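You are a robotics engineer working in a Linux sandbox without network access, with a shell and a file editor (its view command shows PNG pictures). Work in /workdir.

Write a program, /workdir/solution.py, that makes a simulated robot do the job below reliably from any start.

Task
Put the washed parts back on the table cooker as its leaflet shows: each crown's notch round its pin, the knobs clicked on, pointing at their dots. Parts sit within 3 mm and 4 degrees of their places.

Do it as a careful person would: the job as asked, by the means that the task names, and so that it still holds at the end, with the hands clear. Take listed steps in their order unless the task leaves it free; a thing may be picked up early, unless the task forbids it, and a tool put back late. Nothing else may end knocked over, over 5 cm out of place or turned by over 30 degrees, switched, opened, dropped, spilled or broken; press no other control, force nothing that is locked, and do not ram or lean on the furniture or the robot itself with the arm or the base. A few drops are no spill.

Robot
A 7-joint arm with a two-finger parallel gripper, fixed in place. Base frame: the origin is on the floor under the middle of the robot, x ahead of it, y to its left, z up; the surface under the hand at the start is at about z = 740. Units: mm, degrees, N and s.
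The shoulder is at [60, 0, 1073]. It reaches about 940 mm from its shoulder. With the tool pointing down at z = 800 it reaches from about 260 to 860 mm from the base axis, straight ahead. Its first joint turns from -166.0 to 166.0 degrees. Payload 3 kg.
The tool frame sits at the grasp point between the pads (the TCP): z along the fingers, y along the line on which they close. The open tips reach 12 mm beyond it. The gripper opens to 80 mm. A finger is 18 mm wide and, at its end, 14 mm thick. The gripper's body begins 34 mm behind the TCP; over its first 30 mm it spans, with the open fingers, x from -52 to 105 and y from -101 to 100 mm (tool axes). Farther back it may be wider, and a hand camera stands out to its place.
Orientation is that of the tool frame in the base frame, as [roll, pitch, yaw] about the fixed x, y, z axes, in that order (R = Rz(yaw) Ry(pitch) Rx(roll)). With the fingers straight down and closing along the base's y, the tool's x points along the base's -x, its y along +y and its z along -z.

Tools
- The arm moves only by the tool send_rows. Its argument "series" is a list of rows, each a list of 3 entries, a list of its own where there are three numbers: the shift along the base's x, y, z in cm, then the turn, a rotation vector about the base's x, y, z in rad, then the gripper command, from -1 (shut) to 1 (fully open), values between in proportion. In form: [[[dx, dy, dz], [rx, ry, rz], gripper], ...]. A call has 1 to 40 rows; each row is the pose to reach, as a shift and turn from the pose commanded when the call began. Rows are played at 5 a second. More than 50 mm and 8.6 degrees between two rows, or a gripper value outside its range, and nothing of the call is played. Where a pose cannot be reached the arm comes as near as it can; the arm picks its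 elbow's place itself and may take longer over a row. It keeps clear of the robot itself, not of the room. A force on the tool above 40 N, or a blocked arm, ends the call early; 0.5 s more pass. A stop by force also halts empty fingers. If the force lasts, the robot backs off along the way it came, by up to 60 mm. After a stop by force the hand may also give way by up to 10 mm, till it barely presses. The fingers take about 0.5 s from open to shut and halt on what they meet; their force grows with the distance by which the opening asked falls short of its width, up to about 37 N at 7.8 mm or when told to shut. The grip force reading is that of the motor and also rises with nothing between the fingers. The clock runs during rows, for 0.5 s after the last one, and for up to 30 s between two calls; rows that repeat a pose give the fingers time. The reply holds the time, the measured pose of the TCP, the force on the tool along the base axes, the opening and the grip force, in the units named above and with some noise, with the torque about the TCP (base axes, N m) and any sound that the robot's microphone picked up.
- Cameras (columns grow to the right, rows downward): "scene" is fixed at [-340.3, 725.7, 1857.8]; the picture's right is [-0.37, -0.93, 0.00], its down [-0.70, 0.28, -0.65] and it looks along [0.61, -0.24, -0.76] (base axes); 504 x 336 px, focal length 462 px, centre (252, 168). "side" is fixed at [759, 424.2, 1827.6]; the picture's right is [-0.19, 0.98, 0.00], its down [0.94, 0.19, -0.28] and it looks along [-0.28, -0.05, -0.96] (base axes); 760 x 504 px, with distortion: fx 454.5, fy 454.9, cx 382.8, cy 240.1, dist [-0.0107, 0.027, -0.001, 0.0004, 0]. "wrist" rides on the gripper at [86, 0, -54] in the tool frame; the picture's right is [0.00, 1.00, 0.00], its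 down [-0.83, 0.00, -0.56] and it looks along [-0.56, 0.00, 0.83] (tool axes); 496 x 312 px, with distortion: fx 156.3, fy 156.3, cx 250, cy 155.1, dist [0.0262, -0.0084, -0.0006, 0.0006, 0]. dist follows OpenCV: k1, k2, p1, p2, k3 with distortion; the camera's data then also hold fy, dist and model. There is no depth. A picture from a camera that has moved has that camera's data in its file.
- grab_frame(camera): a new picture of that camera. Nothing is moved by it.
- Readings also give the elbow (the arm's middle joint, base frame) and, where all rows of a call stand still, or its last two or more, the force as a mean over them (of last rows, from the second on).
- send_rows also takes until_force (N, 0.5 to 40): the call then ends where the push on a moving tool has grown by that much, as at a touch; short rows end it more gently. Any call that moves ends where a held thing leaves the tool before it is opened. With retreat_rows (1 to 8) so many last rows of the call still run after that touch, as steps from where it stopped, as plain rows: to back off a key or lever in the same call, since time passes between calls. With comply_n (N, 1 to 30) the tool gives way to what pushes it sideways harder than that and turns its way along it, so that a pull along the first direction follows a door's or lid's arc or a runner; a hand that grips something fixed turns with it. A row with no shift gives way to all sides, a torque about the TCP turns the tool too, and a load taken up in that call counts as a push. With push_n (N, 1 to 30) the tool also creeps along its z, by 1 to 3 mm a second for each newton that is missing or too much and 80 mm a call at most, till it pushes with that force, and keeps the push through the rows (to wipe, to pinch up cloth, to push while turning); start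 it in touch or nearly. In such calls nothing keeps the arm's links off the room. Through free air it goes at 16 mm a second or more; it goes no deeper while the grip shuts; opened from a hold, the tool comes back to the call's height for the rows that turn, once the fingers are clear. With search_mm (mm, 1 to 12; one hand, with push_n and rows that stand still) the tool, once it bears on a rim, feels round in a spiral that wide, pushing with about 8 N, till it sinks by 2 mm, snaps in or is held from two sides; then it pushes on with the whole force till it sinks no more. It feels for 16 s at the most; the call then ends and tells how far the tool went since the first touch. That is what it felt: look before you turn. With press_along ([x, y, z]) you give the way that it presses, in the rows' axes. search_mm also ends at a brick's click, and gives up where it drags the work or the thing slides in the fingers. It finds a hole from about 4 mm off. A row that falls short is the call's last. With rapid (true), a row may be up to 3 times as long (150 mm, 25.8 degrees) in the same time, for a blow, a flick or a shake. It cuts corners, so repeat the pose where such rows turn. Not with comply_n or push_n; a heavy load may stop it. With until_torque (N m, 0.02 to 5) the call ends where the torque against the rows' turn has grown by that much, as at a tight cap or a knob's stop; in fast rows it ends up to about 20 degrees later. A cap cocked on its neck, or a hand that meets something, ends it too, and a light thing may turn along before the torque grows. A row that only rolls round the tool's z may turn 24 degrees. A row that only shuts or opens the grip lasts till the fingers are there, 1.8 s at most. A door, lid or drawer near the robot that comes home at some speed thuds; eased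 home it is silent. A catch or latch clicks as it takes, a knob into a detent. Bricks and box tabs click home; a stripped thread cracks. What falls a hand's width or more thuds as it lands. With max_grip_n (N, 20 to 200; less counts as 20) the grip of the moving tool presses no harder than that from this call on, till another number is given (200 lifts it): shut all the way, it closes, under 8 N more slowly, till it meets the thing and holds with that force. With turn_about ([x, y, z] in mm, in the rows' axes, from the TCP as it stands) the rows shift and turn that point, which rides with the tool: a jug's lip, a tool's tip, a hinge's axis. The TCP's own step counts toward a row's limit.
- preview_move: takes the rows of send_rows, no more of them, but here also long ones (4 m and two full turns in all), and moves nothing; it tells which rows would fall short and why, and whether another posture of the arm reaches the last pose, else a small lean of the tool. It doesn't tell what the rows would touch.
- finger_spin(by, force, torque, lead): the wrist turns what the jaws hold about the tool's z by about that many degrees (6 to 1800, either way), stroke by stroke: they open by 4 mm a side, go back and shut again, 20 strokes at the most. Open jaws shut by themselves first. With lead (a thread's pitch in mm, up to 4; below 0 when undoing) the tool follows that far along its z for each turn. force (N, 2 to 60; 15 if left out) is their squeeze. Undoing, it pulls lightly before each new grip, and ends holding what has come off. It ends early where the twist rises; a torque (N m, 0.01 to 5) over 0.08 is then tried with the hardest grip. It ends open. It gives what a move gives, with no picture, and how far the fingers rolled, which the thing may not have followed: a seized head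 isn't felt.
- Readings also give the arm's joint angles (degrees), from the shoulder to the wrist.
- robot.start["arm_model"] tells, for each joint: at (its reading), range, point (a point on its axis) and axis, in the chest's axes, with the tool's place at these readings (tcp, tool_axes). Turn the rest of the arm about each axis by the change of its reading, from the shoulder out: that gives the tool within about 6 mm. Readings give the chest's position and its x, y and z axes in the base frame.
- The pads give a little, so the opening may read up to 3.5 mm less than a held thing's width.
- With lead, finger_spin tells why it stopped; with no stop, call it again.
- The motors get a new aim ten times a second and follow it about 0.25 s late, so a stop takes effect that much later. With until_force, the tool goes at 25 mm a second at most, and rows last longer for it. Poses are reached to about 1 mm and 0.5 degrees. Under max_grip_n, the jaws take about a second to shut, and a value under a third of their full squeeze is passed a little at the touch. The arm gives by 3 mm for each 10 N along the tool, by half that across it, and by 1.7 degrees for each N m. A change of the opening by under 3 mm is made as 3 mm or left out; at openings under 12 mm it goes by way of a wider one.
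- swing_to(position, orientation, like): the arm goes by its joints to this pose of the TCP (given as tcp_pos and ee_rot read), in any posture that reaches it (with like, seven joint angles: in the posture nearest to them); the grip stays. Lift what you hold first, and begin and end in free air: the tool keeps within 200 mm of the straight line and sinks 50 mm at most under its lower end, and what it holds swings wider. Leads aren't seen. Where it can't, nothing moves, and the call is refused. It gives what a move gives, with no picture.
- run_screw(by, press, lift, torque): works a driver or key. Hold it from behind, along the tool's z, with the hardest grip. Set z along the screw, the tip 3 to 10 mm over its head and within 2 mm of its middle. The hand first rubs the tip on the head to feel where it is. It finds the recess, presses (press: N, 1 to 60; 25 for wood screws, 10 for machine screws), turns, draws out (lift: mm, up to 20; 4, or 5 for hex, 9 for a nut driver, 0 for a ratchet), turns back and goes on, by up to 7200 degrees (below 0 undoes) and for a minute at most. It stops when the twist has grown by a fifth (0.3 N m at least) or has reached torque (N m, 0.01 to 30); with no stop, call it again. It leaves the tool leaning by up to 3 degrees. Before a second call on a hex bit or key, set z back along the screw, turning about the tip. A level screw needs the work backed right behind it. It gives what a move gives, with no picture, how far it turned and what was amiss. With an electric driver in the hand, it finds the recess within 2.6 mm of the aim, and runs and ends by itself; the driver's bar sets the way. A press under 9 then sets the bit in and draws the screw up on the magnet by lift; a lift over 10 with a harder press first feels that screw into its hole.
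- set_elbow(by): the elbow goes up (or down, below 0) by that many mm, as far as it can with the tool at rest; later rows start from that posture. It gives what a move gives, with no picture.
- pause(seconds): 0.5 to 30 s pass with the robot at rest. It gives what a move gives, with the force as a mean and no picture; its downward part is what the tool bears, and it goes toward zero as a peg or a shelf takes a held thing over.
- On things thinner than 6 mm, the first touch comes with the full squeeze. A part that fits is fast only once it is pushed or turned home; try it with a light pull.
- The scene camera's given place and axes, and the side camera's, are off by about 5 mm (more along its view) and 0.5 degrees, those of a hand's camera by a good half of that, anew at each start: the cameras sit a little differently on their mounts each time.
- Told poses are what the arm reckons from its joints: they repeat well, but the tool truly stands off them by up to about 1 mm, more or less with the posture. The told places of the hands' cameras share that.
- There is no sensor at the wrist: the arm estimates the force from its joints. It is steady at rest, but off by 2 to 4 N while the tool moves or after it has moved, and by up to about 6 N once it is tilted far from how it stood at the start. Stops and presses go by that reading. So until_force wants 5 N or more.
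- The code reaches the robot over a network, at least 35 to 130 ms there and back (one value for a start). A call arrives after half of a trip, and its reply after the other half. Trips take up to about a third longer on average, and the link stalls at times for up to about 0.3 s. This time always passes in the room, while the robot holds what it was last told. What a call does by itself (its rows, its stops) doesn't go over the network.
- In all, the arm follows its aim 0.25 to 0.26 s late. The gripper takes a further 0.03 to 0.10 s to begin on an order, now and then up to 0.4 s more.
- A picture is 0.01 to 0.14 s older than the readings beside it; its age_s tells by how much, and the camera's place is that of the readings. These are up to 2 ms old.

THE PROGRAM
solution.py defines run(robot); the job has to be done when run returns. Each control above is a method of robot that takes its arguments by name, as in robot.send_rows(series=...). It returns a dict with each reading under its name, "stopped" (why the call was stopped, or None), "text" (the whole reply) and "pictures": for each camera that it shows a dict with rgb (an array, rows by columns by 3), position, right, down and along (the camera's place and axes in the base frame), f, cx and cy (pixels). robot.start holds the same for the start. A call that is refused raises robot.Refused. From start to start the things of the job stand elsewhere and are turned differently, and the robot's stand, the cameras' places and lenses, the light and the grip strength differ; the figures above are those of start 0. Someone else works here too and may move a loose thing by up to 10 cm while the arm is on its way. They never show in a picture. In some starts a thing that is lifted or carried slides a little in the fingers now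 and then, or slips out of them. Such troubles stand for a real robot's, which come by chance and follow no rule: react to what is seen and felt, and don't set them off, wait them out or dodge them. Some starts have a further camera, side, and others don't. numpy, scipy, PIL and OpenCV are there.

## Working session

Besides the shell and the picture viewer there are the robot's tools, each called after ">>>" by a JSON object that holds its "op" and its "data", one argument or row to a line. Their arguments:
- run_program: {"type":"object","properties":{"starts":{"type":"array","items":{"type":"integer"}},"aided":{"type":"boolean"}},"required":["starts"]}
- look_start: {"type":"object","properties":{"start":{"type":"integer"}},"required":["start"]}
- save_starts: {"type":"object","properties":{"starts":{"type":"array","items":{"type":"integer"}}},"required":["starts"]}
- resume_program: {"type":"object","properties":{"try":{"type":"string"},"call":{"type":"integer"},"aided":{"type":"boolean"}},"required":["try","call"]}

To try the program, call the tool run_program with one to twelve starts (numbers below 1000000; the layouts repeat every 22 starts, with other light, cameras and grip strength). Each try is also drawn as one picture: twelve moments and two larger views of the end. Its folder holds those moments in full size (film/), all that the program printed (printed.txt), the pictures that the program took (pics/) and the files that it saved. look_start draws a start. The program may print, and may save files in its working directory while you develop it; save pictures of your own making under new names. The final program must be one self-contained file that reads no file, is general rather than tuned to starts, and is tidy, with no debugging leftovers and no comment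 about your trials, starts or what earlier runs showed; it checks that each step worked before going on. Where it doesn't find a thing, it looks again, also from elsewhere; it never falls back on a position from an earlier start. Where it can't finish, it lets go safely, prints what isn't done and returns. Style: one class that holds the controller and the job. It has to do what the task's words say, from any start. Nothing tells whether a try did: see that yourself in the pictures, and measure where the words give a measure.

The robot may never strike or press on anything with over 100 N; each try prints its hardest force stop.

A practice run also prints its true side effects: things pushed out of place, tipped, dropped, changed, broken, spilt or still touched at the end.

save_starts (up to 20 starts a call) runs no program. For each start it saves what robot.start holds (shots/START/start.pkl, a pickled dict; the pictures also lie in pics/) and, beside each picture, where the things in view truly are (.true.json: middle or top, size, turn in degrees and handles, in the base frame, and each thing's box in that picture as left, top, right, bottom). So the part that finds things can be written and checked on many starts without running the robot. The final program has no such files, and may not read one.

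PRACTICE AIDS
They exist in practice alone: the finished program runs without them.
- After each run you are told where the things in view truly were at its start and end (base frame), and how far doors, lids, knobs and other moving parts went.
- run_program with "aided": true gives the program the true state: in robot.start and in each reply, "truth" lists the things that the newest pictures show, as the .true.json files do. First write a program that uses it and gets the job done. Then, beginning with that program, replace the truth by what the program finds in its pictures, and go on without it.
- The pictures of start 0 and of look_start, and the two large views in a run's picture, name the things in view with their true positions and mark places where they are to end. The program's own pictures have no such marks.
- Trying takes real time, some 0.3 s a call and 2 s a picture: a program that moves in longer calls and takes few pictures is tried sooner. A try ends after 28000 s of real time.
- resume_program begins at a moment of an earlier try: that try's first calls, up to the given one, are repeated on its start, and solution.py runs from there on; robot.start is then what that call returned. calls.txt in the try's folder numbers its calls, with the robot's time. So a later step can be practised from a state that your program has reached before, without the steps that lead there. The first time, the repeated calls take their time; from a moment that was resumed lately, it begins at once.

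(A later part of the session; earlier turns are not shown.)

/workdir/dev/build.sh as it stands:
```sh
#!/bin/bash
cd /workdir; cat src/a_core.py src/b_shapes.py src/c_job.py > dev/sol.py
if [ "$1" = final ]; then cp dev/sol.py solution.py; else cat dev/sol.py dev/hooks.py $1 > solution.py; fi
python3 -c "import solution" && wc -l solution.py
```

>>> {"op": "run_program", "data": {
  "starts": [4,9,21],
  "aided": true
}}

```text
start 4: the program ran to its end; ended at 503 s after 253 calls; force stops 0; side effects: none; picture: runs/046_start4/film.png
truly, at the start (base frame, mm): large burner crown middle [201.0, 555.0, 752.0], turned 174.0 degrees; large burner cap middle [491.0, 154.0, 745.0], turned -110.0 degrees; pan support middle [391.0, 667.0, 762.0], turned 47.0 degrees; small burner crown middle [377.0, 280.0, 752.0], turned -43.0 degrees; small burner cap middle [318.0, 546.0, 745.0], turned 62.0 degrees; pan support middle [776.0, 210.0, 762.0], turned -25.0 degrees; coffee pot ring middle [676.0, -3.0, 746.0], turned -34.0 degrees; cooker knob middle [336.0, 330.0, 752.0], turned -59.0 degrees; cooker knob middle [545.0, 88.0, 752.0], turned -145.0 degrees; table cooker middle [542.0, 407.0, 780.0], turned -45.0 degrees
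truly, at the end (base frame, mm): large burner crown middle [482.0, 490.0, 815.0], turned -44.0 degrees; large burner cap middle [482.0, 489.0, 827.0], turned -109.0 degrees; pan support middle [483.0, 489.0, 824.0], turned 45.0 degrees; small burner crown middle [624.0, 349.0, 815.0], turned -45.0 degrees; small burner cap middle [624.0, 349.0, 827.0], turned 62.0 degrees; pan support middle [624.0, 348.0, 824.0], turned -45.0 degrees; coffee pot ring middle [624.0, 348.0, 846.0], turned 15.0 degrees; cooker knob middle [438.0, 367.0, 814.0], turned -45.0 degrees; cooker knob middle [501.0, 303.0, 814.0], turned -45.0 degrees; table cooker middle [542.0, 407.0, 780.0], turned -45.0 degrees; cooker leaflet middle [748.0, 624.0, 873.0], turned -45.0 degrees; glass peg middle [164.0, 694.0, 801.0], turned 135.0 degrees; glass peg middle [196.0, 726.0, 801.0], turned 135.0 degrees; glass peg middle [132.0, 663.0, 801.0], turned 135.0 degrees; divider middle [227.0, 757.0, 800.0], turned -45.0 degrees; divider middle [259.0, 789.0, 800.0], turned -45.0 degrees
large cap: it isn't where it was
All parts are in their places.

start 9: the program ran to its end; ended at 604 s after 311 calls; force stops 0; side effects: none; picture: runs/046_start9/film.png
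truly, at the start (base frame, mm): large burner crown middle [347.0, 523.0, 752.0], turned 154.0 degrees; large burner cap middle [521.0, 199.0, 745.0], turned -66.0 degrees; pan support middle [427.0, 652.0, 762.0], turned -37.0 degrees; small burner crown middle [482.0, 273.0, 752.0], turned 39.0 degrees; small burner cap middle [302.0, 386.0, 745.0], turned 84.0 degrees; pan support middle [825.0, 194.0, 762.0], turned 53.0 degrees; coffee pot ring middle [709.0, 81.0, 746.0], turned -21.0 degrees; cooker knob middle [413.0, 352.0, 752.0], turned 37.0 degrees; cooker knob middle [574.0, 142.0, 752.0], turned -35.0 degrees; glass peg middle [203.0, 663.0, 801.0], turned 135.0 degrees; drain stopper middle [136.0, 602.0, 752.0], turned 135.0 degrees; glass peg middle [235.0, 694.0, 801.0], turned 135.0 degrees; glass peg middle [267.0, 726.0, 801.0], turned 135.0 degrees; peg tip middle [72.0, 666.0, 750.0], turned 135.0 degrees; peg tip middle [112.0, 706.0, 750.0], turned 135.0 degrees; divider middle [298.0, 757.0, 800.0], turned -45.0 degrees
truly, at the end (base frame, mm): large burner crown middle [553.0, 489.0, 815.0], turned -45.0 degrees; large burner cap middle [553.0, 489.0, 827.0], turned -66.0 degrees; pan support middle [553.0, 490.0, 824.0], turned -45.0 degrees; small burner crown middle [695.0, 348.0, 815.0], turned -45.0 degrees; small burner cap middle [695.0, 349.0, 827.0], turned 84.0 degrees; pan support middle [695.0, 348.0, 824.0], turned 45.0 degrees; coffee pot ring middle [695.0, 347.0, 846.0], turned -45.0 degrees; cooker knob middle [508.0, 367.0, 814.0], turned -44.0 degrees; cooker knob middle [572.0, 303.0, 814.0], turned -45.0 degrees; table cooker middle [612.0, 407.0, 780.0], turned -45.0 degrees; cooker leaflet middle [820.0, 569.0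, 873.0], turned -49.0 degrees; glass peg middle [235.0, 694.0, 801.0], turned 135.0 degrees; glass peg middle [267.0, 726.0, 801.0], turned 135.0 degrees; glass peg middle [203.0, 663.0, 801.0], turned 135.0 degrees; divider middle [298.0, 757.0, 800.0], turned -45.0 degrees; divider middle [329.0, 789.0, 800.0], turned -45.0 degrees
right knob: it isn't where it was
All parts are in their places.

start 21: the program ran to its end; ended at 441 s after 231 calls; force stops 0; side effects: none; picture: runs/046_start21/film.png
truly, at the start (base frame, mm): large burner crown middle [191.0, 497.0, 752.0], turned -24.0 degrees; large burner cap middle [332.0, 156.0, 745.0], turned 138.0 degrees; pan support middle [355.0, 728.0, 762.0], turned 132.0 degrees; small burner crown middle [293.0, 242.0, 752.0], turned -17.0 degrees; small burner cap middle [90.0, 397.0, 745.0], turned 138.0 degrees; pan support middle [790.0, 266.0, 762.0], turned 62.0 degrees; coffee pot ring middle [565.0, 86.0, 746.0], turned 81.0 degrees; cooker knob middle [210.0, 318.0, 752.0], turned 170.0 degrees; cooker knob middle [428.0, 70.0, 752.0], turned 139.0 degrees; glass peg middle [26.0, 627.0, 801.0], turned 135.0 degrees; glass peg middle [58.0, 659.0, 801.0], turned 135.0 degrees; table cooker middle [436.0, 372.0, 780.0], turned -45.0 degrees; glass peg middle [90.0, 691.0, 801.0], turned 135.0 degrees; drain stopper middle [-41.0, 567.0, 752.0], turned 135.0 degrees; divider middle [121.0, 722.0, 800.0], turned -45.0 degrees; peg block middle [90.0, 691.0, 753.0], turned -45.0 degrees
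truly, at the end (base frame, mm): large burner crown middle [377.0, 454.0, 815.0], turned -45.0 degrees; large burner cap middle [376.0, 454.0, 827.0], turned 138.0 degrees; pan support middle [377.0, 454.0, 824.0], turned 135.0 degrees; small burner crown middle [518.0, 313.0, 815.0], turned -45.0 degrees; small burner cap middle [518.0, 313.0, 827.0], turned 138.0 degrees; pan support middle [518.0, 312.0, 824.0], turned 45.0 degrees; coffee pot ring middle [518.0, 313.0, 846.0], turned 135.0 degrees; cooker knob middle [332.0, 332.0, 814.0], turned -45.0 degrees; cooker knob middle [395.0, 268.0, 814.0], turned -45.0 degrees; table cooker middle [436.0, 372.0, 780.0], turned -45.0 degrees; cooker leaflet middle [629.0, 559.0, 873.0], turned -49.0 degrees; glass peg middle [58.0, 659.0, 801.0], turned 135.0 degrees; glass peg middle [90.0, 691.0, 801.0], turned 135.0 degrees; glass peg middle [26.0, 627.0, 801.0], turned 135.0 degrees; divider middle [121.0, 722.0, 800.0], turned -45.0 degrees; divider middle [153.0, 754.0, 800.0], turned -45.0 degrees
All parts are in their places.
```

```bash
cd /workdir && grep -H -E "MAKE ROOM|LAY|!!" runs/046_*/trace.txt | sed 's/runs\/046_//' | cut -c1-200
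```

```text
start21/trace.txt:  100   MAKE ROOM small crown
start21/trace.txt:  104  plan 0.7 head 60 -> 60 lean 10 10 z 15 w 60 strain 0.0 0.0 stoop 0.0 0.0 out 0.0 clear [17. 13. 17. 22.] LAY [  90. -242.] tilt 0 -> 0 cpu 27
start21/trace.txt:  334  plan 7.7 head 109 -> 75 lean 5 5 z 14 w 36 strain 0.2 0.5 stoop 0.2 0.2 out 0.7 clear [12. 25. 13. 25.] LAY [-122. -214.] tilt 0 -> 0 cpu 47
start4/trace.txt:  126   MAKE ROOM small crown
start4/trace.txt:  130  plan 0.5 head 75 -> 60 lean 0 0 z 22 w 12 strain 0.0 0.2 stoop 0.0 0.0 out 0.3 clear [13. 11. 25. 25.] LAY [-157. -244.] tilt 0 -> 0 cpu 35
start4/trace.txt:  196   MAKE ROOM large cap
start4/trace.txt:  198  plan 0.0 head 173 -> 180 lean 0 0 z 22 w 12 strain 0.0 0.0 stoop 0.0 0.0 out 0.0 clear [17. 25. 20. 25.] LAY [ 243. -244.] tilt 0 -> 0 cpu 43
start4/trace.txt:  212 !! it isn't where it was
start4/trace.txt:  251   MAKE ROOM small cap
start4/trace.txt:  254  plan 0.0 head 137 -> 135 lean 0 0 z 44 w 6 strain 0.0 0.0 stoop 0.0 0.0 out 0.0 clear [16. 23. 16. 25.] LAY [-302.   51.] tilt 0 -> 0 cpu 53
start9/trace.txt:   66   MAKE ROOM large crown
start9/trace.txt:   69  plan 0.1 head 143 -> 135 lean 0 0 z 44 w 6 strain 0.0 0.0 stoop 0.0 0.0 out 0.0 clear [16. 25. 16. 25.] LAY [-302.   20.] tilt 0 -> 0 cpu 26
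start9/trace.txt:  150   MAKE ROOM small crown
start9/trace.txt:  155  plan 0.0 head 105 -> 105 lean 0 0 z 14 w 60 strain 0.0 0.0 stoop 0.0 0.0 out 0.0 clear [23.  8. 24. 16.] LAY [  75. -243.] tilt 0 -> 0 cpu 32
start9/trace.txt:  187  plan 7.2 head 99 -> 75 lean 5 5 z 22 w 46 strain 0.0 0.1 stoop 0.0 0.0 out 2.7 clear [10. 17. 14. 18.] LAY [ -12. -210.] tilt 0 -> 0 cpu 37
start9/trace.txt:  251   MAKE ROOM large cap
start9/trace.txt:  253  plan 0.1 head 99 -> 90 lean 0 0 z 22 w 12 strain 0.0 0.0 stoop 0.0 0.0 out 0.0 clear [25. 25. 25. 25.] LAY [ 183. -235.] tilt 0 -> 0 cpu 44
start9/trace.txt:  374   MAKE ROOM right pan support
start9/trace.txt:  378  plan 0.0 head -6 -> -0 lean 0 0 z 14 w 27 strain 0.0 0.0 stoop 0.0 0.0 out 0.0 clear [25. 25. 25. 25.] LAY [ 315. -203.] tilt 0 -> 0 cpu 56
start9/trace.txt:  470  plan 2.2 head 262 -> 120 lean 5 5 z 23 w 33 strain 0.1 0.0 stoop 0.0 0.0 out 0.0 clear [16. 25. 15. 25.] LAY [-177. -235.] tilt 0 -> 0 cpu 74
start9/trace.txt:  552 !! it isn't where it was
```

```bash
cd /workdir && dev/build.sh final && awk 'length>120' solution.py | wc -l; grep -n -E "pickle|open\(|truth|trace|Dev\b|import time" solution.py; python3 -m pyflakes solution.py 2>&1 | head; cp solution.py dev/final_v5.py; md5sum solution.py; grep -n "#" solution.py | cut -c1-140
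```

```text
1510 solution.py
0
python3.13: No module named pyflakes
a508b96c2cc3deda13f27b42e950456b  solution.py
17:# ---------------------------------------------------------------- poses
83:# ---------------------------------------------------------------- solids and their edges
196:# ---------------------------------------------------------------- pictures
421:# ---------------------------------------------------------------- the cooker, its parts and the hand
422:# A part's origin is the middle of its underside. The cooker's is on its top, midway between the
423:# burners, with y towards the back. A part in its place is not turned against the cooker.
424:# Besides its solids and edges, a part's shape tells:
425:#   period   the turn after which it looks the same (0: any turn)
426:#   turns    the turns that are tried in a picture
427:#   circles  the round edges that it is found by: radius, height and which side is dark
428:#   give     how far it may shift and swing between the pads
429:#   rests    the attitudes that it can lie in
430:#   rim      where it is held to be turned over: radius, lower and upper height
431:#   stages   the tilts at which it may then be let go, each with a cost; from under 90 it falls upright
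610:# ---------------------------------------------------------------- grasps
696:# ---------------------------------------------------------------- the job
733:        self.poses = {}     # loose parts as last seen
734:        self.homes = {}     # loose parts as first seen
735:        self.upset = {}     # where parts are that may not lie upright
738:        self.mishaps = []   # tool poses that weren't reached, or at which a grasp went wrong
740:    # ------------------------------------------------------------ moving
878:    # ------------------------------------------------------------ seeing
1131:    # ------------------------------------------------------------ planning
1245:    # ------------------------------------------------------------ handling a part
1418:    # ------------------------------------------------------------ the steps
```

>>> {"op": "run_program", "data": {
  "starts": [400,401,402,403,404,405,406,407,408,409,410,411]
}}

```text
start 400: the program ran to its end; ended at 421 s after 228 calls; force stops 0; side effects: none; picture: runs/047_start400/film.png
truly, at the start (base frame, mm): large burner crown middle [201.0, 555.0, 752.0], turned 174.0 degrees; large burner cap middle [491.0, 154.0, 745.0], turned -110.0 degrees; pan support middle [391.0, 667.0, 762.0], turned 47.0 degrees; small burner crown middle [377.0, 280.0, 752.0], turned -43.0 degrees; small burner cap middle [318.0, 546.0, 745.0], turned 62.0 degrees; pan support middle [776.0, 210.0, 762.0], turned -25.0 degrees; coffee pot ring middle [676.0, -3.0, 746.0], turned -34.0 degrees; cooker knob middle [336.0, 330.0, 752.0], turned -59.0 degrees; cooker knob middle [545.0, 88.0, 752.0], turned -145.0 degrees; table cooker middle [542.0, 407.0, 780.0], turned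 -45.0 degrees
truly, at the end (base frame, mm): large burner crown middle [482.0, 490.0, 815.0], turned -44.0 degrees; large burner cap middle [482.0, 490.0, 827.0], turned -112.0 degrees; pan support middle [483.0, 490.0, 824.0], turned 45.0 degrees; small burner crown middle [624.0, 348.0, 815.0], turned -45.0 degrees; small burner cap middle [624.0, 349.0, 827.0], turned 62.0 degrees; pan support middle [625.0, 348.0, 824.0], turned -45.0 degrees; coffee pot ring middle [625.0, 348.0, 846.0], turned 15.0 degrees; cooker knob middle [438.0, 367.0, 814.0], turned -45.0 degrees; cooker knob middle [501.0, 303.0, 814.0], turned -45.0 degrees; table cooker middle [542.0, 407.0, 780.0], turned -45.0 degrees; cooker leaflet middle [748.0, 624.0, 873.0], turned -45.0 degrees; glass peg middle [164.0, 694.0, 801.0], turned 135.0 degrees; glass peg middle [196.0, 726.0, 801.0], turned 135.0 degrees; glass peg middle [132.0, 663.0, 801.0], turned 135.0 degrees; divider middle [227.0, 757.0, 800.0], turned -45.0 degrees; divider middle [259.0, 789.0, 800.0], turned -45.0 degrees
large cap: it isn't where it was
All parts are in their places.

start 401: the program ran to its end; ended at 456 s after 236 calls; force stops 0; side effects: none; picture: runs/047_start401/film.png
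truly, at the start (base frame, mm): large burner crown middle [570.0, 204.0, 752.0], turned -163.0 degrees; large burner cap middle [570.0, -227.0, 745.0], turned -75.0 degrees; pan support middle [791.0, 183.0, 762.0], turned 21.0 degrees; small burner crown middle [576.0, -127.0, 752.0], turned -125.0 degrees; small burner cap middle [560.0, 33.0, 745.0], turned 10.0 degrees; pan support middle [741.0, -449.0, 762.0], turned -171.0 degrees; coffee pot ring middle [575.0, -425.0, 746.0], turned 12.0 degrees; cooker knob middle [575.0, -55.0, 752.0], turned -112.0 degrees; cooker knob middle [543.0, -308.0, 752.0], turned -43.0 degrees; table cooker middle [771.0, -145.0, 780.0], turned -90.0 degrees; glass peg middle [662.0, 325.0, 801.0], turned 90.0 degrees
truly, at the end (base frame, mm): large burner crown middle [787.0, -45.0, 815.0], turned -90.0 degrees; large burner cap middle [787.0, -46.0, 827.0], turned -75.0 degrees; pan support middle [788.0, -45.0, 824.0], turned 0.0 degrees; small burner crown middle [787.0, -245.0, 815.0], turned -90.0 degrees; small burner cap middle [787.0, -245.0, 827.0], turned 10.0 degrees; pan support middle [788.0, -245.0, 824.0], turned 180.0 degrees; coffee pot ring middle [788.0, -245.0, 846.0], turned 90.0 degrees; cooker knob middle [669.0, -100.0, 814.0], turned -90.0 degrees; cooker knob middle [669.0, -190.0, 814.0], turned -90.0 degrees; table cooker middle [771.0, -145.0, 780.0], turned -90.0 degrees; cooker leaflet middle [1041.0, -79.0, 873.0], turned -88.0 degrees; glass peg middle [707.0, 325.0, 801.0], turned 90.0 degrees; glass peg middle [752.0, 325.0, 801.0], turned 90.0 degrees; glass peg middle [662.0, 325.0, 801.0], turned 90.0 degrees; divider middle [796.0, 325.0, 800.0], turned -90.0 degrees; divider middle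 [841.0, 325.0, 800.0], turned -90.0 degrees
large crown: it slipped in the fingers
coffee pot ring: it isn't where it was
All parts are in their places.

start 402: the program ran to its end; ended at 538 s after 251 calls; force stops 0; side effects: none; picture: runs/047_start402/film.png
truly, at the start (base frame, mm): large burner crown middle [214.0, 544.0, 752.0], turned 50.0 degrees; large burner cap middle [477.0, 250.0, 745.0], turned -10.0 degrees; pan support middle [388.0, 710.0, 762.0], turned -102.0 degrees; small burner crown middle [357.0, 393.0, 752.0], turned -68.0 degrees; small burner cap middle [241.0, 456.0, 745.0], turned 102.0 degrees; pan support middle [824.0, 225.0, 762.0], turned -85.0 degrees; coffee pot ring middle [690.0, 94.0, 746.0], turned -159.0 degrees; cooker knob middle [308.0, 517.0, 752.0], turned -155.0 degrees; cooker knob middle [577.0, 128.0, 752.0], turned -67.0 degrees; drain stopper middle [100.0, 638.0, 752.0], turned 135.0 degrees; glass peg middle [168.0, 698.0, 801.0], turned 135.0 degrees; peg tip middle [37.0, 701.0, 750.0], turned 135.0 degrees
truly, at the end (base frame, mm): large burner crown middle [518.0, 525.0, 815.0], turned -45.0 degrees; large burner cap middle [518.0, 525.0, 827.0], turned -55.0 degrees; pan support middle [518.0, 525.0, 824.0], turned -135.0 degrees; small burner crown middle [659.0, 383.0, 815.0], turned -46.0 degrees; small burner cap middle [659.0, 383.0, 827.0], turned 55.0 degrees; pan support middle [659.0, 384.0, 824.0], turned -44.0 degrees; coffee pot ring middle [660.0, 384.0, 846.0], turned -165.0 degrees; cooker knob middle [473.0, 402.0, 814.0], turned -45.0 degrees; cooker knob middle [537.0, 339.0, 814.0], turned -45.0 degrees; table cooker middle [577.0, 443.0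, 780.0], turned -45.0 degrees; cooker leaflet middle [849.0, 555.0, 873.0], turned -38.0 degrees; glass peg middle [199.0, 730.0, 801.0], turned 135.0 degrees; glass peg middle [231.0, 762.0, 801.0], turned 135.0 degrees; glass peg middle [168.0, 698.0, 801.0], turned 135.0 degrees; divider middle [262.0, 792.0, 800.0], turned -45.0 degrees; divider middle [294.0, 824.0, 800.0], turned -45.0 degrees
large cap: it isn't where it was
small cap: it slipped in the fingers
All parts are in their places.

start 403: the program ran to its end; ended at 623 s after 283 calls; force stops 0; side effects: none; picture: runs/047_start403/film.png
truly, at the start (base frame, mm): large burner crown middle [304.0, 369.0, 752.0], turned 64.0 degrees; large burner cap middle [542.0, 109.0, 745.0], turned 90.0 degrees; pan support middle [462.0, 563.0, 762.0], turned 25.0 degrees; small burner crown middle [471.0, 177.0, 752.0], turned -97.0 degrees; small burner cap middle [372.0, 283.0, 745.0], turned -46.0 degrees; pan support middle [910.0, 125.0, 762.0], turned -29.0 degrees; coffee pot ring middle [739.0, 11.0, 746.0], turned 132.0 degrees; cooker knob middle [431.0, 257.0, 752.0], turned -138.0 degrees; cooker knob middle [617.0, 25.0, 752.0], turned -157.0 degrees; glass peg middle [238.0, 556.0, 801.0], turned 135.0 degrees; glass peg middle [270.0, 588.0, 801.0], turned 135.0 degrees; glass peg middle [302.0, 620.0, 801.0], turned 135.0 degrees; divider middle [333.0, 651.0, 800.0], turned -45.0 degrees; divider middle [365.0, 683.0, 800.0], turned -45.0 degrees; table cooker middle [648.0, 301.0, 780.0], turned -45.0 degrees; drain stopper middle [171.0, 496.0, 752.0], turned 135.0 degrees
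truly, at the end (base frame, mm): large burner crown middle [588.0, 383.0, 815.0], turned -45.0 degrees; large burner cap middle [589.0, 384.0, 827.0], turned 90.0 degrees; pan support middle [589.0, 383.0, 824.0], turned 45.0 degrees; small burner crown middle [730.0, 241.0, 815.0], turned -45.0 degrees; small burner cap middle [730.0, 242.0, 827.0], turned -46.0 degrees; pan support middle [731.0, 241.0, 824.0], turned -45.0 degrees; coffee pot ring middle [730.0, 241.0, 846.0], turned -165.0 degrees; cooker knob middle [544.0, 261.0, 814.0], turned -45.0 degrees; cooker knob middle [607.0, 197.0, 814.0], turned -45.0 degrees; table cooker middle [648.0, 301.0, 780.0], turned -45.0 degrees; cooker leaflet middle [911.0, 436.0, 873.0], turned -47.0 degrees; glass peg middle [270.0, 588.0, 801.0], turned 135.0 degrees; glass peg middle [302.0, 620.0, 801.0], turned 135.0 degrees; glass peg middle [238.0, 556.0, 801.0], turned 135.0 degrees
small crown: it slipped in the fingers
coffee pot ring: it slipped in the fingers
All parts are in their places.

start 404: the program ran to its end; ended at 458 s after 221 calls; force stops 0; side effects: none; picture: runs/047_start404/film.png
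truly, at the start (base frame, mm): large burner crown middle [284.0, 612.0, 752.0], turned 20.0 degrees; large burner cap middle [549.0, 260.0, 745.0], turned 146.0 degrees; pan support middle [416.0, 717.0, 762.0], turned -138.0 degrees; small burner crown middle [457.0, 319.0, 752.0], turned -148.0 degrees; small burner cap middle [306.0, 423.0, 745.0], turned -81.0 degrees; pan support middle [872.0, 295.0, 762.0], turned -9.0 degrees; coffee pot ring middle [723.0, 183.0, 746.0], turned -48.0 degrees; cooker knob middle [377.0, 464.0, 752.0], turned 157.0 degrees; cooker knob middle [598.0, 144.0, 752.0], turned -5.0 degrees; table cooker middle [612.0, 478.0, 780.0], turned -45.0 degrees
truly, at the end (base frame, mm): large burner crown middle [553.0, 560.0, 815.0], turned -45.0 degrees; large burner cap middle [553.0, 560.0, 827.0], turned 146.0 degrees; pan support middle [553.0, 559.0, 824.0], turned -135.0 degrees; small burner crown middle [694.0, 418.0, 815.0], turned -45.0 degrees; small burner cap middle [694.0, 419.0, 827.0], turned -81.0 degrees; pan support middle [694.0, 419.0, 824.0], turned -45.0 degrees; coffee pot ring middle [694.0, 418.0, 846.0], turned -105.0 degrees; cooker knob middle [508.0, 438.0, 814.0], turned -45.0 degrees; cooker knob middle [572.0, 374.0, 814.0], turned -45.0 degrees; table cooker middle [612.0, 478.0, 780.0], turned -45.0 degrees; cooker leaflet middle [832.0, 675.0, 873.0], turned -40.0 degrees; glass peg middle [235.0, 765.0, 801.0], turned 135.0 degrees; glass peg middle [267.0, 797.0, 801.0], turned 135.0 degrees; glass peg middle [203.0, 733.0, 801.0], turned 135.0 degrees; divider middle [298.0, 828.0, 800.0], turned -45.0 degrees; divider middle [329.0, 860.0, 800.0], turned -45.0 degrees
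All parts are in their places.

start 405: the program ran to its end; ended at 481 s after 238 calls; force stops 0; side effects: none; picture: runs/047_start405/film.png
truly, at the start (base frame, mm): large burner crown middle [347.0, 523.0, 752.0], turned 154.0 degrees; large burner cap middle [521.0, 199.0, 745.0], turned -66.0 degrees; pan support middle [427.0, 652.0, 762.0], turned -37.0 degrees; small burner crown middle [482.0, 273.0, 752.0], turned 39.0 degrees; small burner cap middle [302.0, 386.0, 745.0], turned 84.0 degrees; pan support middle [825.0, 194.0, 762.0], turned 53.0 degrees; coffee pot ring middle [709.0, 81.0, 746.0], turned -21.0 degrees; cooker knob middle [413.0, 352.0, 752.0], turned 37.0 degrees; cooker knob middle [574.0, 142.0, 752.0], turned -35.0 degrees; glass peg middle [203.0, 663.0, 801.0], turned 135.0 degrees; glass peg middle [235.0, 694.0, 801.0], turned 135.0 degrees; drain stopper middle [136.0, 602.0, 752.0], turned 135.0 degrees; glass peg middle [267.0, 726.0, 801.0], turned 135.0 degrees; peg tip middle [72.0, 666.0, 750.0], turned 135.0 degrees; peg tip middle [112.0, 706.0, 750.0], turned 135.0 degrees; divider middle [298.0, 757.0, 800.0], turned -45.0 degrees
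truly, at the end (base frame, mm): large burner crown middle [553.0, 490.0, 815.0], turned -45.0 degrees; large burner cap middle [553.0, 489.0, 827.0], turned -66.0 degrees; pan support middle [553.0, 489.0, 824.0], turned -45.0 degrees; small burner crown middle [694.0, 348.0, 815.0], turned -45.0 degrees; small burner cap middle [694.0, 348.0, 827.0], turned 84.0 degrees; pan support middle [694.0, 348.0, 824.0], turned 45.0 degrees; coffee pot ring middle [695.0, 348.0, 846.0], turned -45.0 degrees; cooker knob middle [508.0, 367.0, 814.0], turned -45.0 degrees; cooker knob middle [572.0, 303.0, 814.0], turned -45.0 degrees; table cooker middle [612.0, 407.0, 780.0], turned -45.0 degrees; cooker leaflet middle [820.0, 569.0, 873.0], turned -49.0 degrees; glass peg middle [235.0, 694.0, 801.0], turned 135.0 degrees; glass peg middle [267.0, 726.0, 801.0], turned 135.0 degrees; glass peg middle [203.0, 663.0, 801.0], turned 135.0 degrees; divider middle [298.0, 757.0, 800.0], turned -45.0 degrees; divider middle [329.0, 789.0, 800.0], turned -45.0 degrees
All parts are in their places.

start 406: the program ran to its end; ended at 618 s after 288 calls; force stops 0; side effects: none; picture: runs/047_start406/film.png
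truly, at the start (base frame, mm): large burner crown middle [232.0, 526.0, 752.0], turned -69.0 degrees; large burner cap middle [535.0, 198.0, 745.0], turned 101.0 degrees; pan support middle [457.0, 693.0, 762.0], turned 146.0 degrees; small burner crown middle [481.0, 279.0, 752.0], turned -120.0 degrees; small burner cap middle [302.0, 422.0, 745.0], turned -59.0 degrees; pan support middle [865.0, 247.0, 762.0], turned 134.0 degrees; coffee pot ring middle [710.0, 101.0, 746.0], turned -143.0 degrees; cooker knob middle [404.0, 318.0, 752.0], turned -37.0 degrees; cooker knob middle [615.0, 155.0, 752.0], turned 8.0 degrees
truly, at the end (base frame, mm): large burner crown middle [554.0, 489.0, 815.0], turned -45.0 degrees; large burner cap middle [553.0, 489.0, 827.0], turned 101.0 degrees; pan support middle [553.0, 489.0, 824.0], turned 135.0 degrees; small burner crown middle [695.0, 348.0, 815.0], turned -45.0 degrees; small burner cap middle [695.0, 348.0, 827.0], turned -66.0 degrees; pan support middle [694.0, 348.0, 824.0], turned 135.0 degrees; coffee pot ring middle [695.0, 348.0, 846.0], turned -165.0 degrees; cooker knob middle [508.0, 367.0, 814.0], turned -45.0 degrees; cooker knob middle [572.0, 303.0, 814.0], turned -45.0 degrees; table cooker middle [612.0, 407.0, 780.0], turned -45.0 degrees; cooker leaflet middle [871.0, 515.0, 873.0], turned -46.0 degrees; glass peg middle [235.0, 694.0, 801.0], turned 135.0 degrees; glass peg middle [267.0, 726.0, 801.0], turned 135.0 degrees; glass peg middle [203.0, 663.0, 801.0], turned 135.0 degrees; divider middle [298.0, 757.0, 800.0], turned -45.0 degrees; divider middle [329.0, 789.0, 800.0], turned -45.0 degrees
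large crown: it slipped in the fingers
small cap: it slipped in the fingers
All parts are in their places.

start 407: the program ran to its end; ended at 382 s after 207 calls; force stops 0; side effects: none; picture: runs/047_start407/film.png
truly, at the start (base frame, mm): large burner crown middle [244.0, 429.0, 752.0], turned 30.0 degrees; large burner cap middle [433.0, 249.0, 745.0], turned 135.0 degrees; pan support middle [304.0, 617.0, 762.0], turned -38.0 degrees; small burner crown middle [371.0, 305.0, 752.0], turned 133.0 degrees; small burner cap middle [161.0, 553.0, 745.0], turned -119.0 degrees; pan support middle [800.0, 211.0, 762.0], turned 136.0 degrees; coffee pot ring middle [682.0, 77.0, 746.0], turned 52.0 degrees; cooker knob middle [300.0, 330.0, 752.0], turned -73.0 degrees; cooker knob middle [534.0, 114.0, 752.0], turned 26.0 degrees; table cooker middle [542.0, 407.0, 780.0], turned -45.0 degrees
truly, at the end (base frame, mm): large burner crown middle [483.0, 489.0, 815.0], turned -46.0 degrees; large burner cap middle [483.0, 490.0, 827.0], turned 135.0 degrees; pan support middle [483.0, 489.0, 824.0], turned -45.0 degrees; small burner crown middle [624.0, 347.0, 815.0], turned -45.0 degrees; small burner cap middle [624.0, 348.0, 827.0], turned -119.0 degrees; pan support middle [624.0, 348.0, 824.0], turned 135.0 degrees; coffee pot ring middle [624.0, 348.0, 846.0], turned 15.0 degrees; cooker knob middle [438.0, 367.0, 814.0], turned -45.0 degrees; cooker knob middle [501.0, 303.0, 814.0], turned -45.0 degrees; table cooker middle [542.0, 407.0, 780.0], turned -45.0 degrees; cooker leaflet middle [734.0, 585.0, 873.0], turned -42.0 degrees; glass peg middle [164.0, 694.0, 801.0], turned 135.0 degrees; glass peg middle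 [196.0, 726.0, 801.0], turned 135.0 degrees; glass peg middle [132.0, 663.0, 801.0], turned 135.0 degrees; divider middle [227.0, 757.0, 800.0], turned -45.0 degrees; divider middle [259.0, 789.0, 800.0], turned -45.0 degrees
All parts are in their places.

start 408: the program ran to its end; ended at 434 s after 221 calls; force stops 0; side effects: none; picture: runs/047_start408/film.png
truly, at the start (base frame, mm): large burner crown middle [254.0, 640.0, 752.0], turned 48.0 degrees; large burner cap middle [525.0, 236.0, 745.0], turned -49.0 degrees; pan support middle [400.0, 704.0, 762.0], turned 20.0 degrees; small burner crown middle [444.0, 307.0, 752.0], turned -56.0 degrees; small burner cap middle [280.0, 449.0, 745.0], turned 172.0 degrees; pan support middle [788.0, 224.0, 762.0], turned -52.0 degrees; coffee pot ring middle [703.0, 91.0, 746.0], turned 126.0 degrees; cooker knob middle [313.0, 518.0, 752.0], turned -70.0 degrees; cooker knob middle [648.0, 167.0, 752.0], turned -47.0 degrees; drain stopper middle [100.0, 638.0, 752.0], turned 135.0 degrees; glass peg middle [168.0, 698.0, 801.0], turned 135.0 degrees
truly, at the end (base frame, mm): large burner crown middle [517.0, 525.0, 815.0], turned -45.0 degrees; large burner cap middle [517.0, 525.0, 827.0], turned -49.0 degrees; pan support middle [518.0, 525.0, 824.0], turned 45.0 degrees; small burner crown middle [659.0, 383.0, 815.0], turned -45.0 degrees; small burner cap middle [660.0, 384.0, 827.0], turned 171.0 degrees; pan support middle [659.0, 383.0, 824.0], turned -45.0 degrees; coffee pot ring middle [659.0, 384.0, 846.0], turned -165.0 degrees; cooker knob middle [473.0, 402.0, 814.0], turned -46.0 degrees; cooker knob middle [537.0, 339.0, 814.0], turned -45.0 degrees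; table cooker middle [577.0, 443.0, 780.0], turned -45.0 degrees; cooker leaflet middle [871.0, 568.0, 873.0], turned -44.0 degrees; glass peg middle [199.0, 730.0, 801.0], turned 135.0 degrees; glass peg middle [231.0, 762.0, 801.0], turned 135.0 degrees; glass peg middle [168.0, 698.0, 801.0], turned 135.0 degrees; divider middle [262.0, 792.0, 800.0], turned -45.0 degrees; divider middle [294.0, 824.0, 800.0], turned -45.0 degrees
All parts are in their places.

start 409: the program ran to its end; ended at 482 s after 247 calls; force stops 0; side effects: none; picture: runs/047_start409/film.png
truly, at the start (base frame, mm): large burner crown middle [203.0, 553.0, 752.0], turned 24.0 degrees; large burner cap middle [349.0, 151.0, 745.0], turned 145.0 degrees; pan support middle [327.0, 728.0, 762.0], turned -142.0 degrees; small burner crown middle [283.0, 258.0, 752.0], turned -74.0 degrees; small burner cap middle [146.0, 360.0, 745.0], turned -84.0 degrees; pan support middle [706.0, 221.0, 762.0], turned 47.0 degrees; coffee pot ring middle [538.0, 24.0, 746.0], turned 10.0 degrees; cooker knob middle [225.0, 322.0, 752.0], turned -73.0 degrees; cooker knob middle [455.0, 108.0, 752.0], turned -76.0 degrees; table cooker middle [436.0, 372.0, 780.0], turned -45.0 degrees; cooker leaflet middle [618.0, 566.0, 873.0], turned -49.0 degrees
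truly, at the end (base frame, mm): large burner crown middle [376.0, 454.0, 815.0], turned -45.0 degrees; large burner cap middle [376.0, 454.0, 827.0], turned 145.0 degrees; pan support middle [377.0, 454.0, 824.0], turned -135.0 degrees; small burner crown middle [517.0, 312.0, 815.0], turned -45.0 degrees; small burner cap middle [517.0, 312.0, 827.0], turned -85.0 degrees; pan support middle [517.0, 312.0, 824.0], turned 45.0 degrees; coffee pot ring middle [518.0, 312.0, 846.0], turned 75.0 degrees; cooker knob middle [332.0, 332.0, 814.0], turned -45.0 degrees; cooker knob middle [395.0, 268.0, 814.0], turned -45.0 degrees; table cooker middle [436.0, 372.0, 780.0], turned -45.0 degrees; cooker leaflet middle [618.0, 566.0, 873.0], turned -49.0 degrees; glass peg middle [58.0, 659.0, 801.0], turned 135.0 degrees; glass peg middle [90.0, 691.0, 801.0], turned 135.0 degrees; glass peg middle [26.0, 627.0, 801.0], turned 135.0 degrees; divider middle [121.0, 722.0, 800.0], turned -45.0 degrees; divider middle [153.0, 754.0, 800.0], turned -45.0 degrees
All parts are in their places.

start 410: the program ran to its end; ended at 404 s after 218 calls; force stops 0; side effects: none; picture: runs/047_start410/film.png
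truly, at the start (base frame, mm): large burner crown middle [140.0, 545.0, 752.0], turned -152.0 degrees; large burner cap middle [448.0, 264.0, 745.0], turned 136.0 degrees; pan support middle [395.0, 771.0, 762.0], turned 42.0 degrees; small burner crown middle [418.0, 342.0, 752.0], turned -40.0 degrees; small burner cap middle [280.0, 453.0, 745.0], turned -20.0 degrees; pan support middle [800.0, 302.0, 762.0], turned -31.0 degrees; coffee pot ring middle [662.0, 172.0, 746.0], turned -21.0 degrees; cooker knob middle [365.0, 381.0, 752.0], turned 18.0 degrees; cooker knob middle [545.0, 206.0, 752.0], turned -45.0 degrees; table cooker middle [542.0, 478.0, 780.0], turned -45.0 degrees
truly, at the end (base frame, mm): large burner crown middle [482.0, 559.0, 815.0], turned -45.0 degrees; large burner cap middle [482.0, 560.0, 827.0], turned 140.0 degrees; pan support middle [482.0, 560.0, 824.0], turned 45.0 degrees; small burner crown middle [623.0, 418.0, 815.0], turned -44.0 degrees; small burner cap middle [623.0, 418.0, 827.0], turned -20.0 degrees; pan support middle [624.0, 419.0, 824.0], turned -45.0 degrees; coffee pot ring middle [624.0, 419.0, 846.0], turned -45.0 degrees; cooker knob middle [438.0, 438.0, 814.0], turned -45.0 degrees; cooker knob middle [501.0, 374.0, 814.0], turned -45.0 degrees; table cooker middle [542.0, 478.0, 780.0], turned -45.0 degrees; cooker leaflet middle [758.0, 625.0, 873.0], turned -45.0 degrees; glass peg middle [164.0, 765.0, 801.0], turned 135.0 degrees; glass peg middle [196.0, 797.0, 801.0], turned 135.0 degrees; glass peg middle [132.0, 733.0, 801.0], turned 135.0 degrees; divider middle [227.0, 828.0, 800.0], turned -45.0 degrees; divider middle [259.0, 860.0, 800.0], turned -45.0 degrees
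All parts are in their places.

start 411: the program ran to its end; ended at 394 s after 203 calls; force stops 0; side effects: none; picture: runs/047_start411/film.png
truly, at the start (base frame, mm): large burner crown middle [147.0, 517.0, 752.0], turned 122.0 degrees; large burner cap middle [452.0, 153.0, 745.0], turned -171.0 degrees; pan support middle [408.0, 728.0, 762.0], turned 52.0 degrees; small burner crown middle [358.0, 233.0, 752.0], turned -76.0 degrees; small burner cap middle [198.0, 404.0, 745.0], turned 129.0 degrees; pan support middle [758.0, 195.0, 762.0], turned -42.0 degrees; coffee pot ring middle [618.0, 79.0, 746.0], turned -43.0 degrees; cooker knob middle [243.0, 447.0, 752.0], turned 59.0 degrees; cooker knob middle [521.0, 36.0, 752.0], turned -42.0 degrees; glass peg middle [97.0, 627.0, 801.0], turned 135.0 degrees; glass peg middle [129.0, 659.0, 801.0], turned 135.0 degrees; glass peg middle [161.0, 691.0, 801.0], turned 135.0 degrees; divider middle [191.0, 722.0, 800.0], turned -45.0 degrees; drain stopper middle [30.0, 567.0, 752.0], turned 135.0 degrees; peg block middle [161.0, 691.0, 753.0], turned -45.0 degrees; divider middle [223.0, 754.0, 800.0], turned -45.0 degrees
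truly, at the end (base frame, mm): large burner crown middle [446.0, 454.0, 815.0], turned -45.0 degrees; large burner cap middle [447.0, 454.0, 827.0], turned -171.0 degrees; pan support middle [447.0, 454.0, 824.0], turned 45.0 degrees; small burner crown middle [589.0, 312.0, 815.0], turned -45.0 degrees; small burner cap middle [589.0, 313.0, 827.0], turned 129.0 degrees; pan support middle [589.0, 313.0, 824.0], turned -45.0 degrees; coffee pot ring middle [589.0, 312.0, 846.0], turned 15.0 degrees; cooker knob middle [402.0, 332.0, 814.0], turned -45.0 degrees; cooker knob middle [466.0, 268.0, 814.0], turned -45.0 degrees; table cooker middle [506.0, 372.0, 780.0], turned -45.0 degrees; cooker leaflet middle [766.0, 503.0, 873.0], turned -46.0 degrees; glass peg middle [129.0, 659.0, 801.0], turned 135.0 degrees; glass peg middle [161.0, 691.0, 801.0], turned 135.0 degrees; glass peg middle [97.0, 627.0, 801.0], turned 135.0 degrees; divider middle [191.0, 722.0, 800.0], turned -45.0 degrees; divider middle [223.0, 754.0, 800.0], turned -45.0 degrees
All parts are in their places.
```

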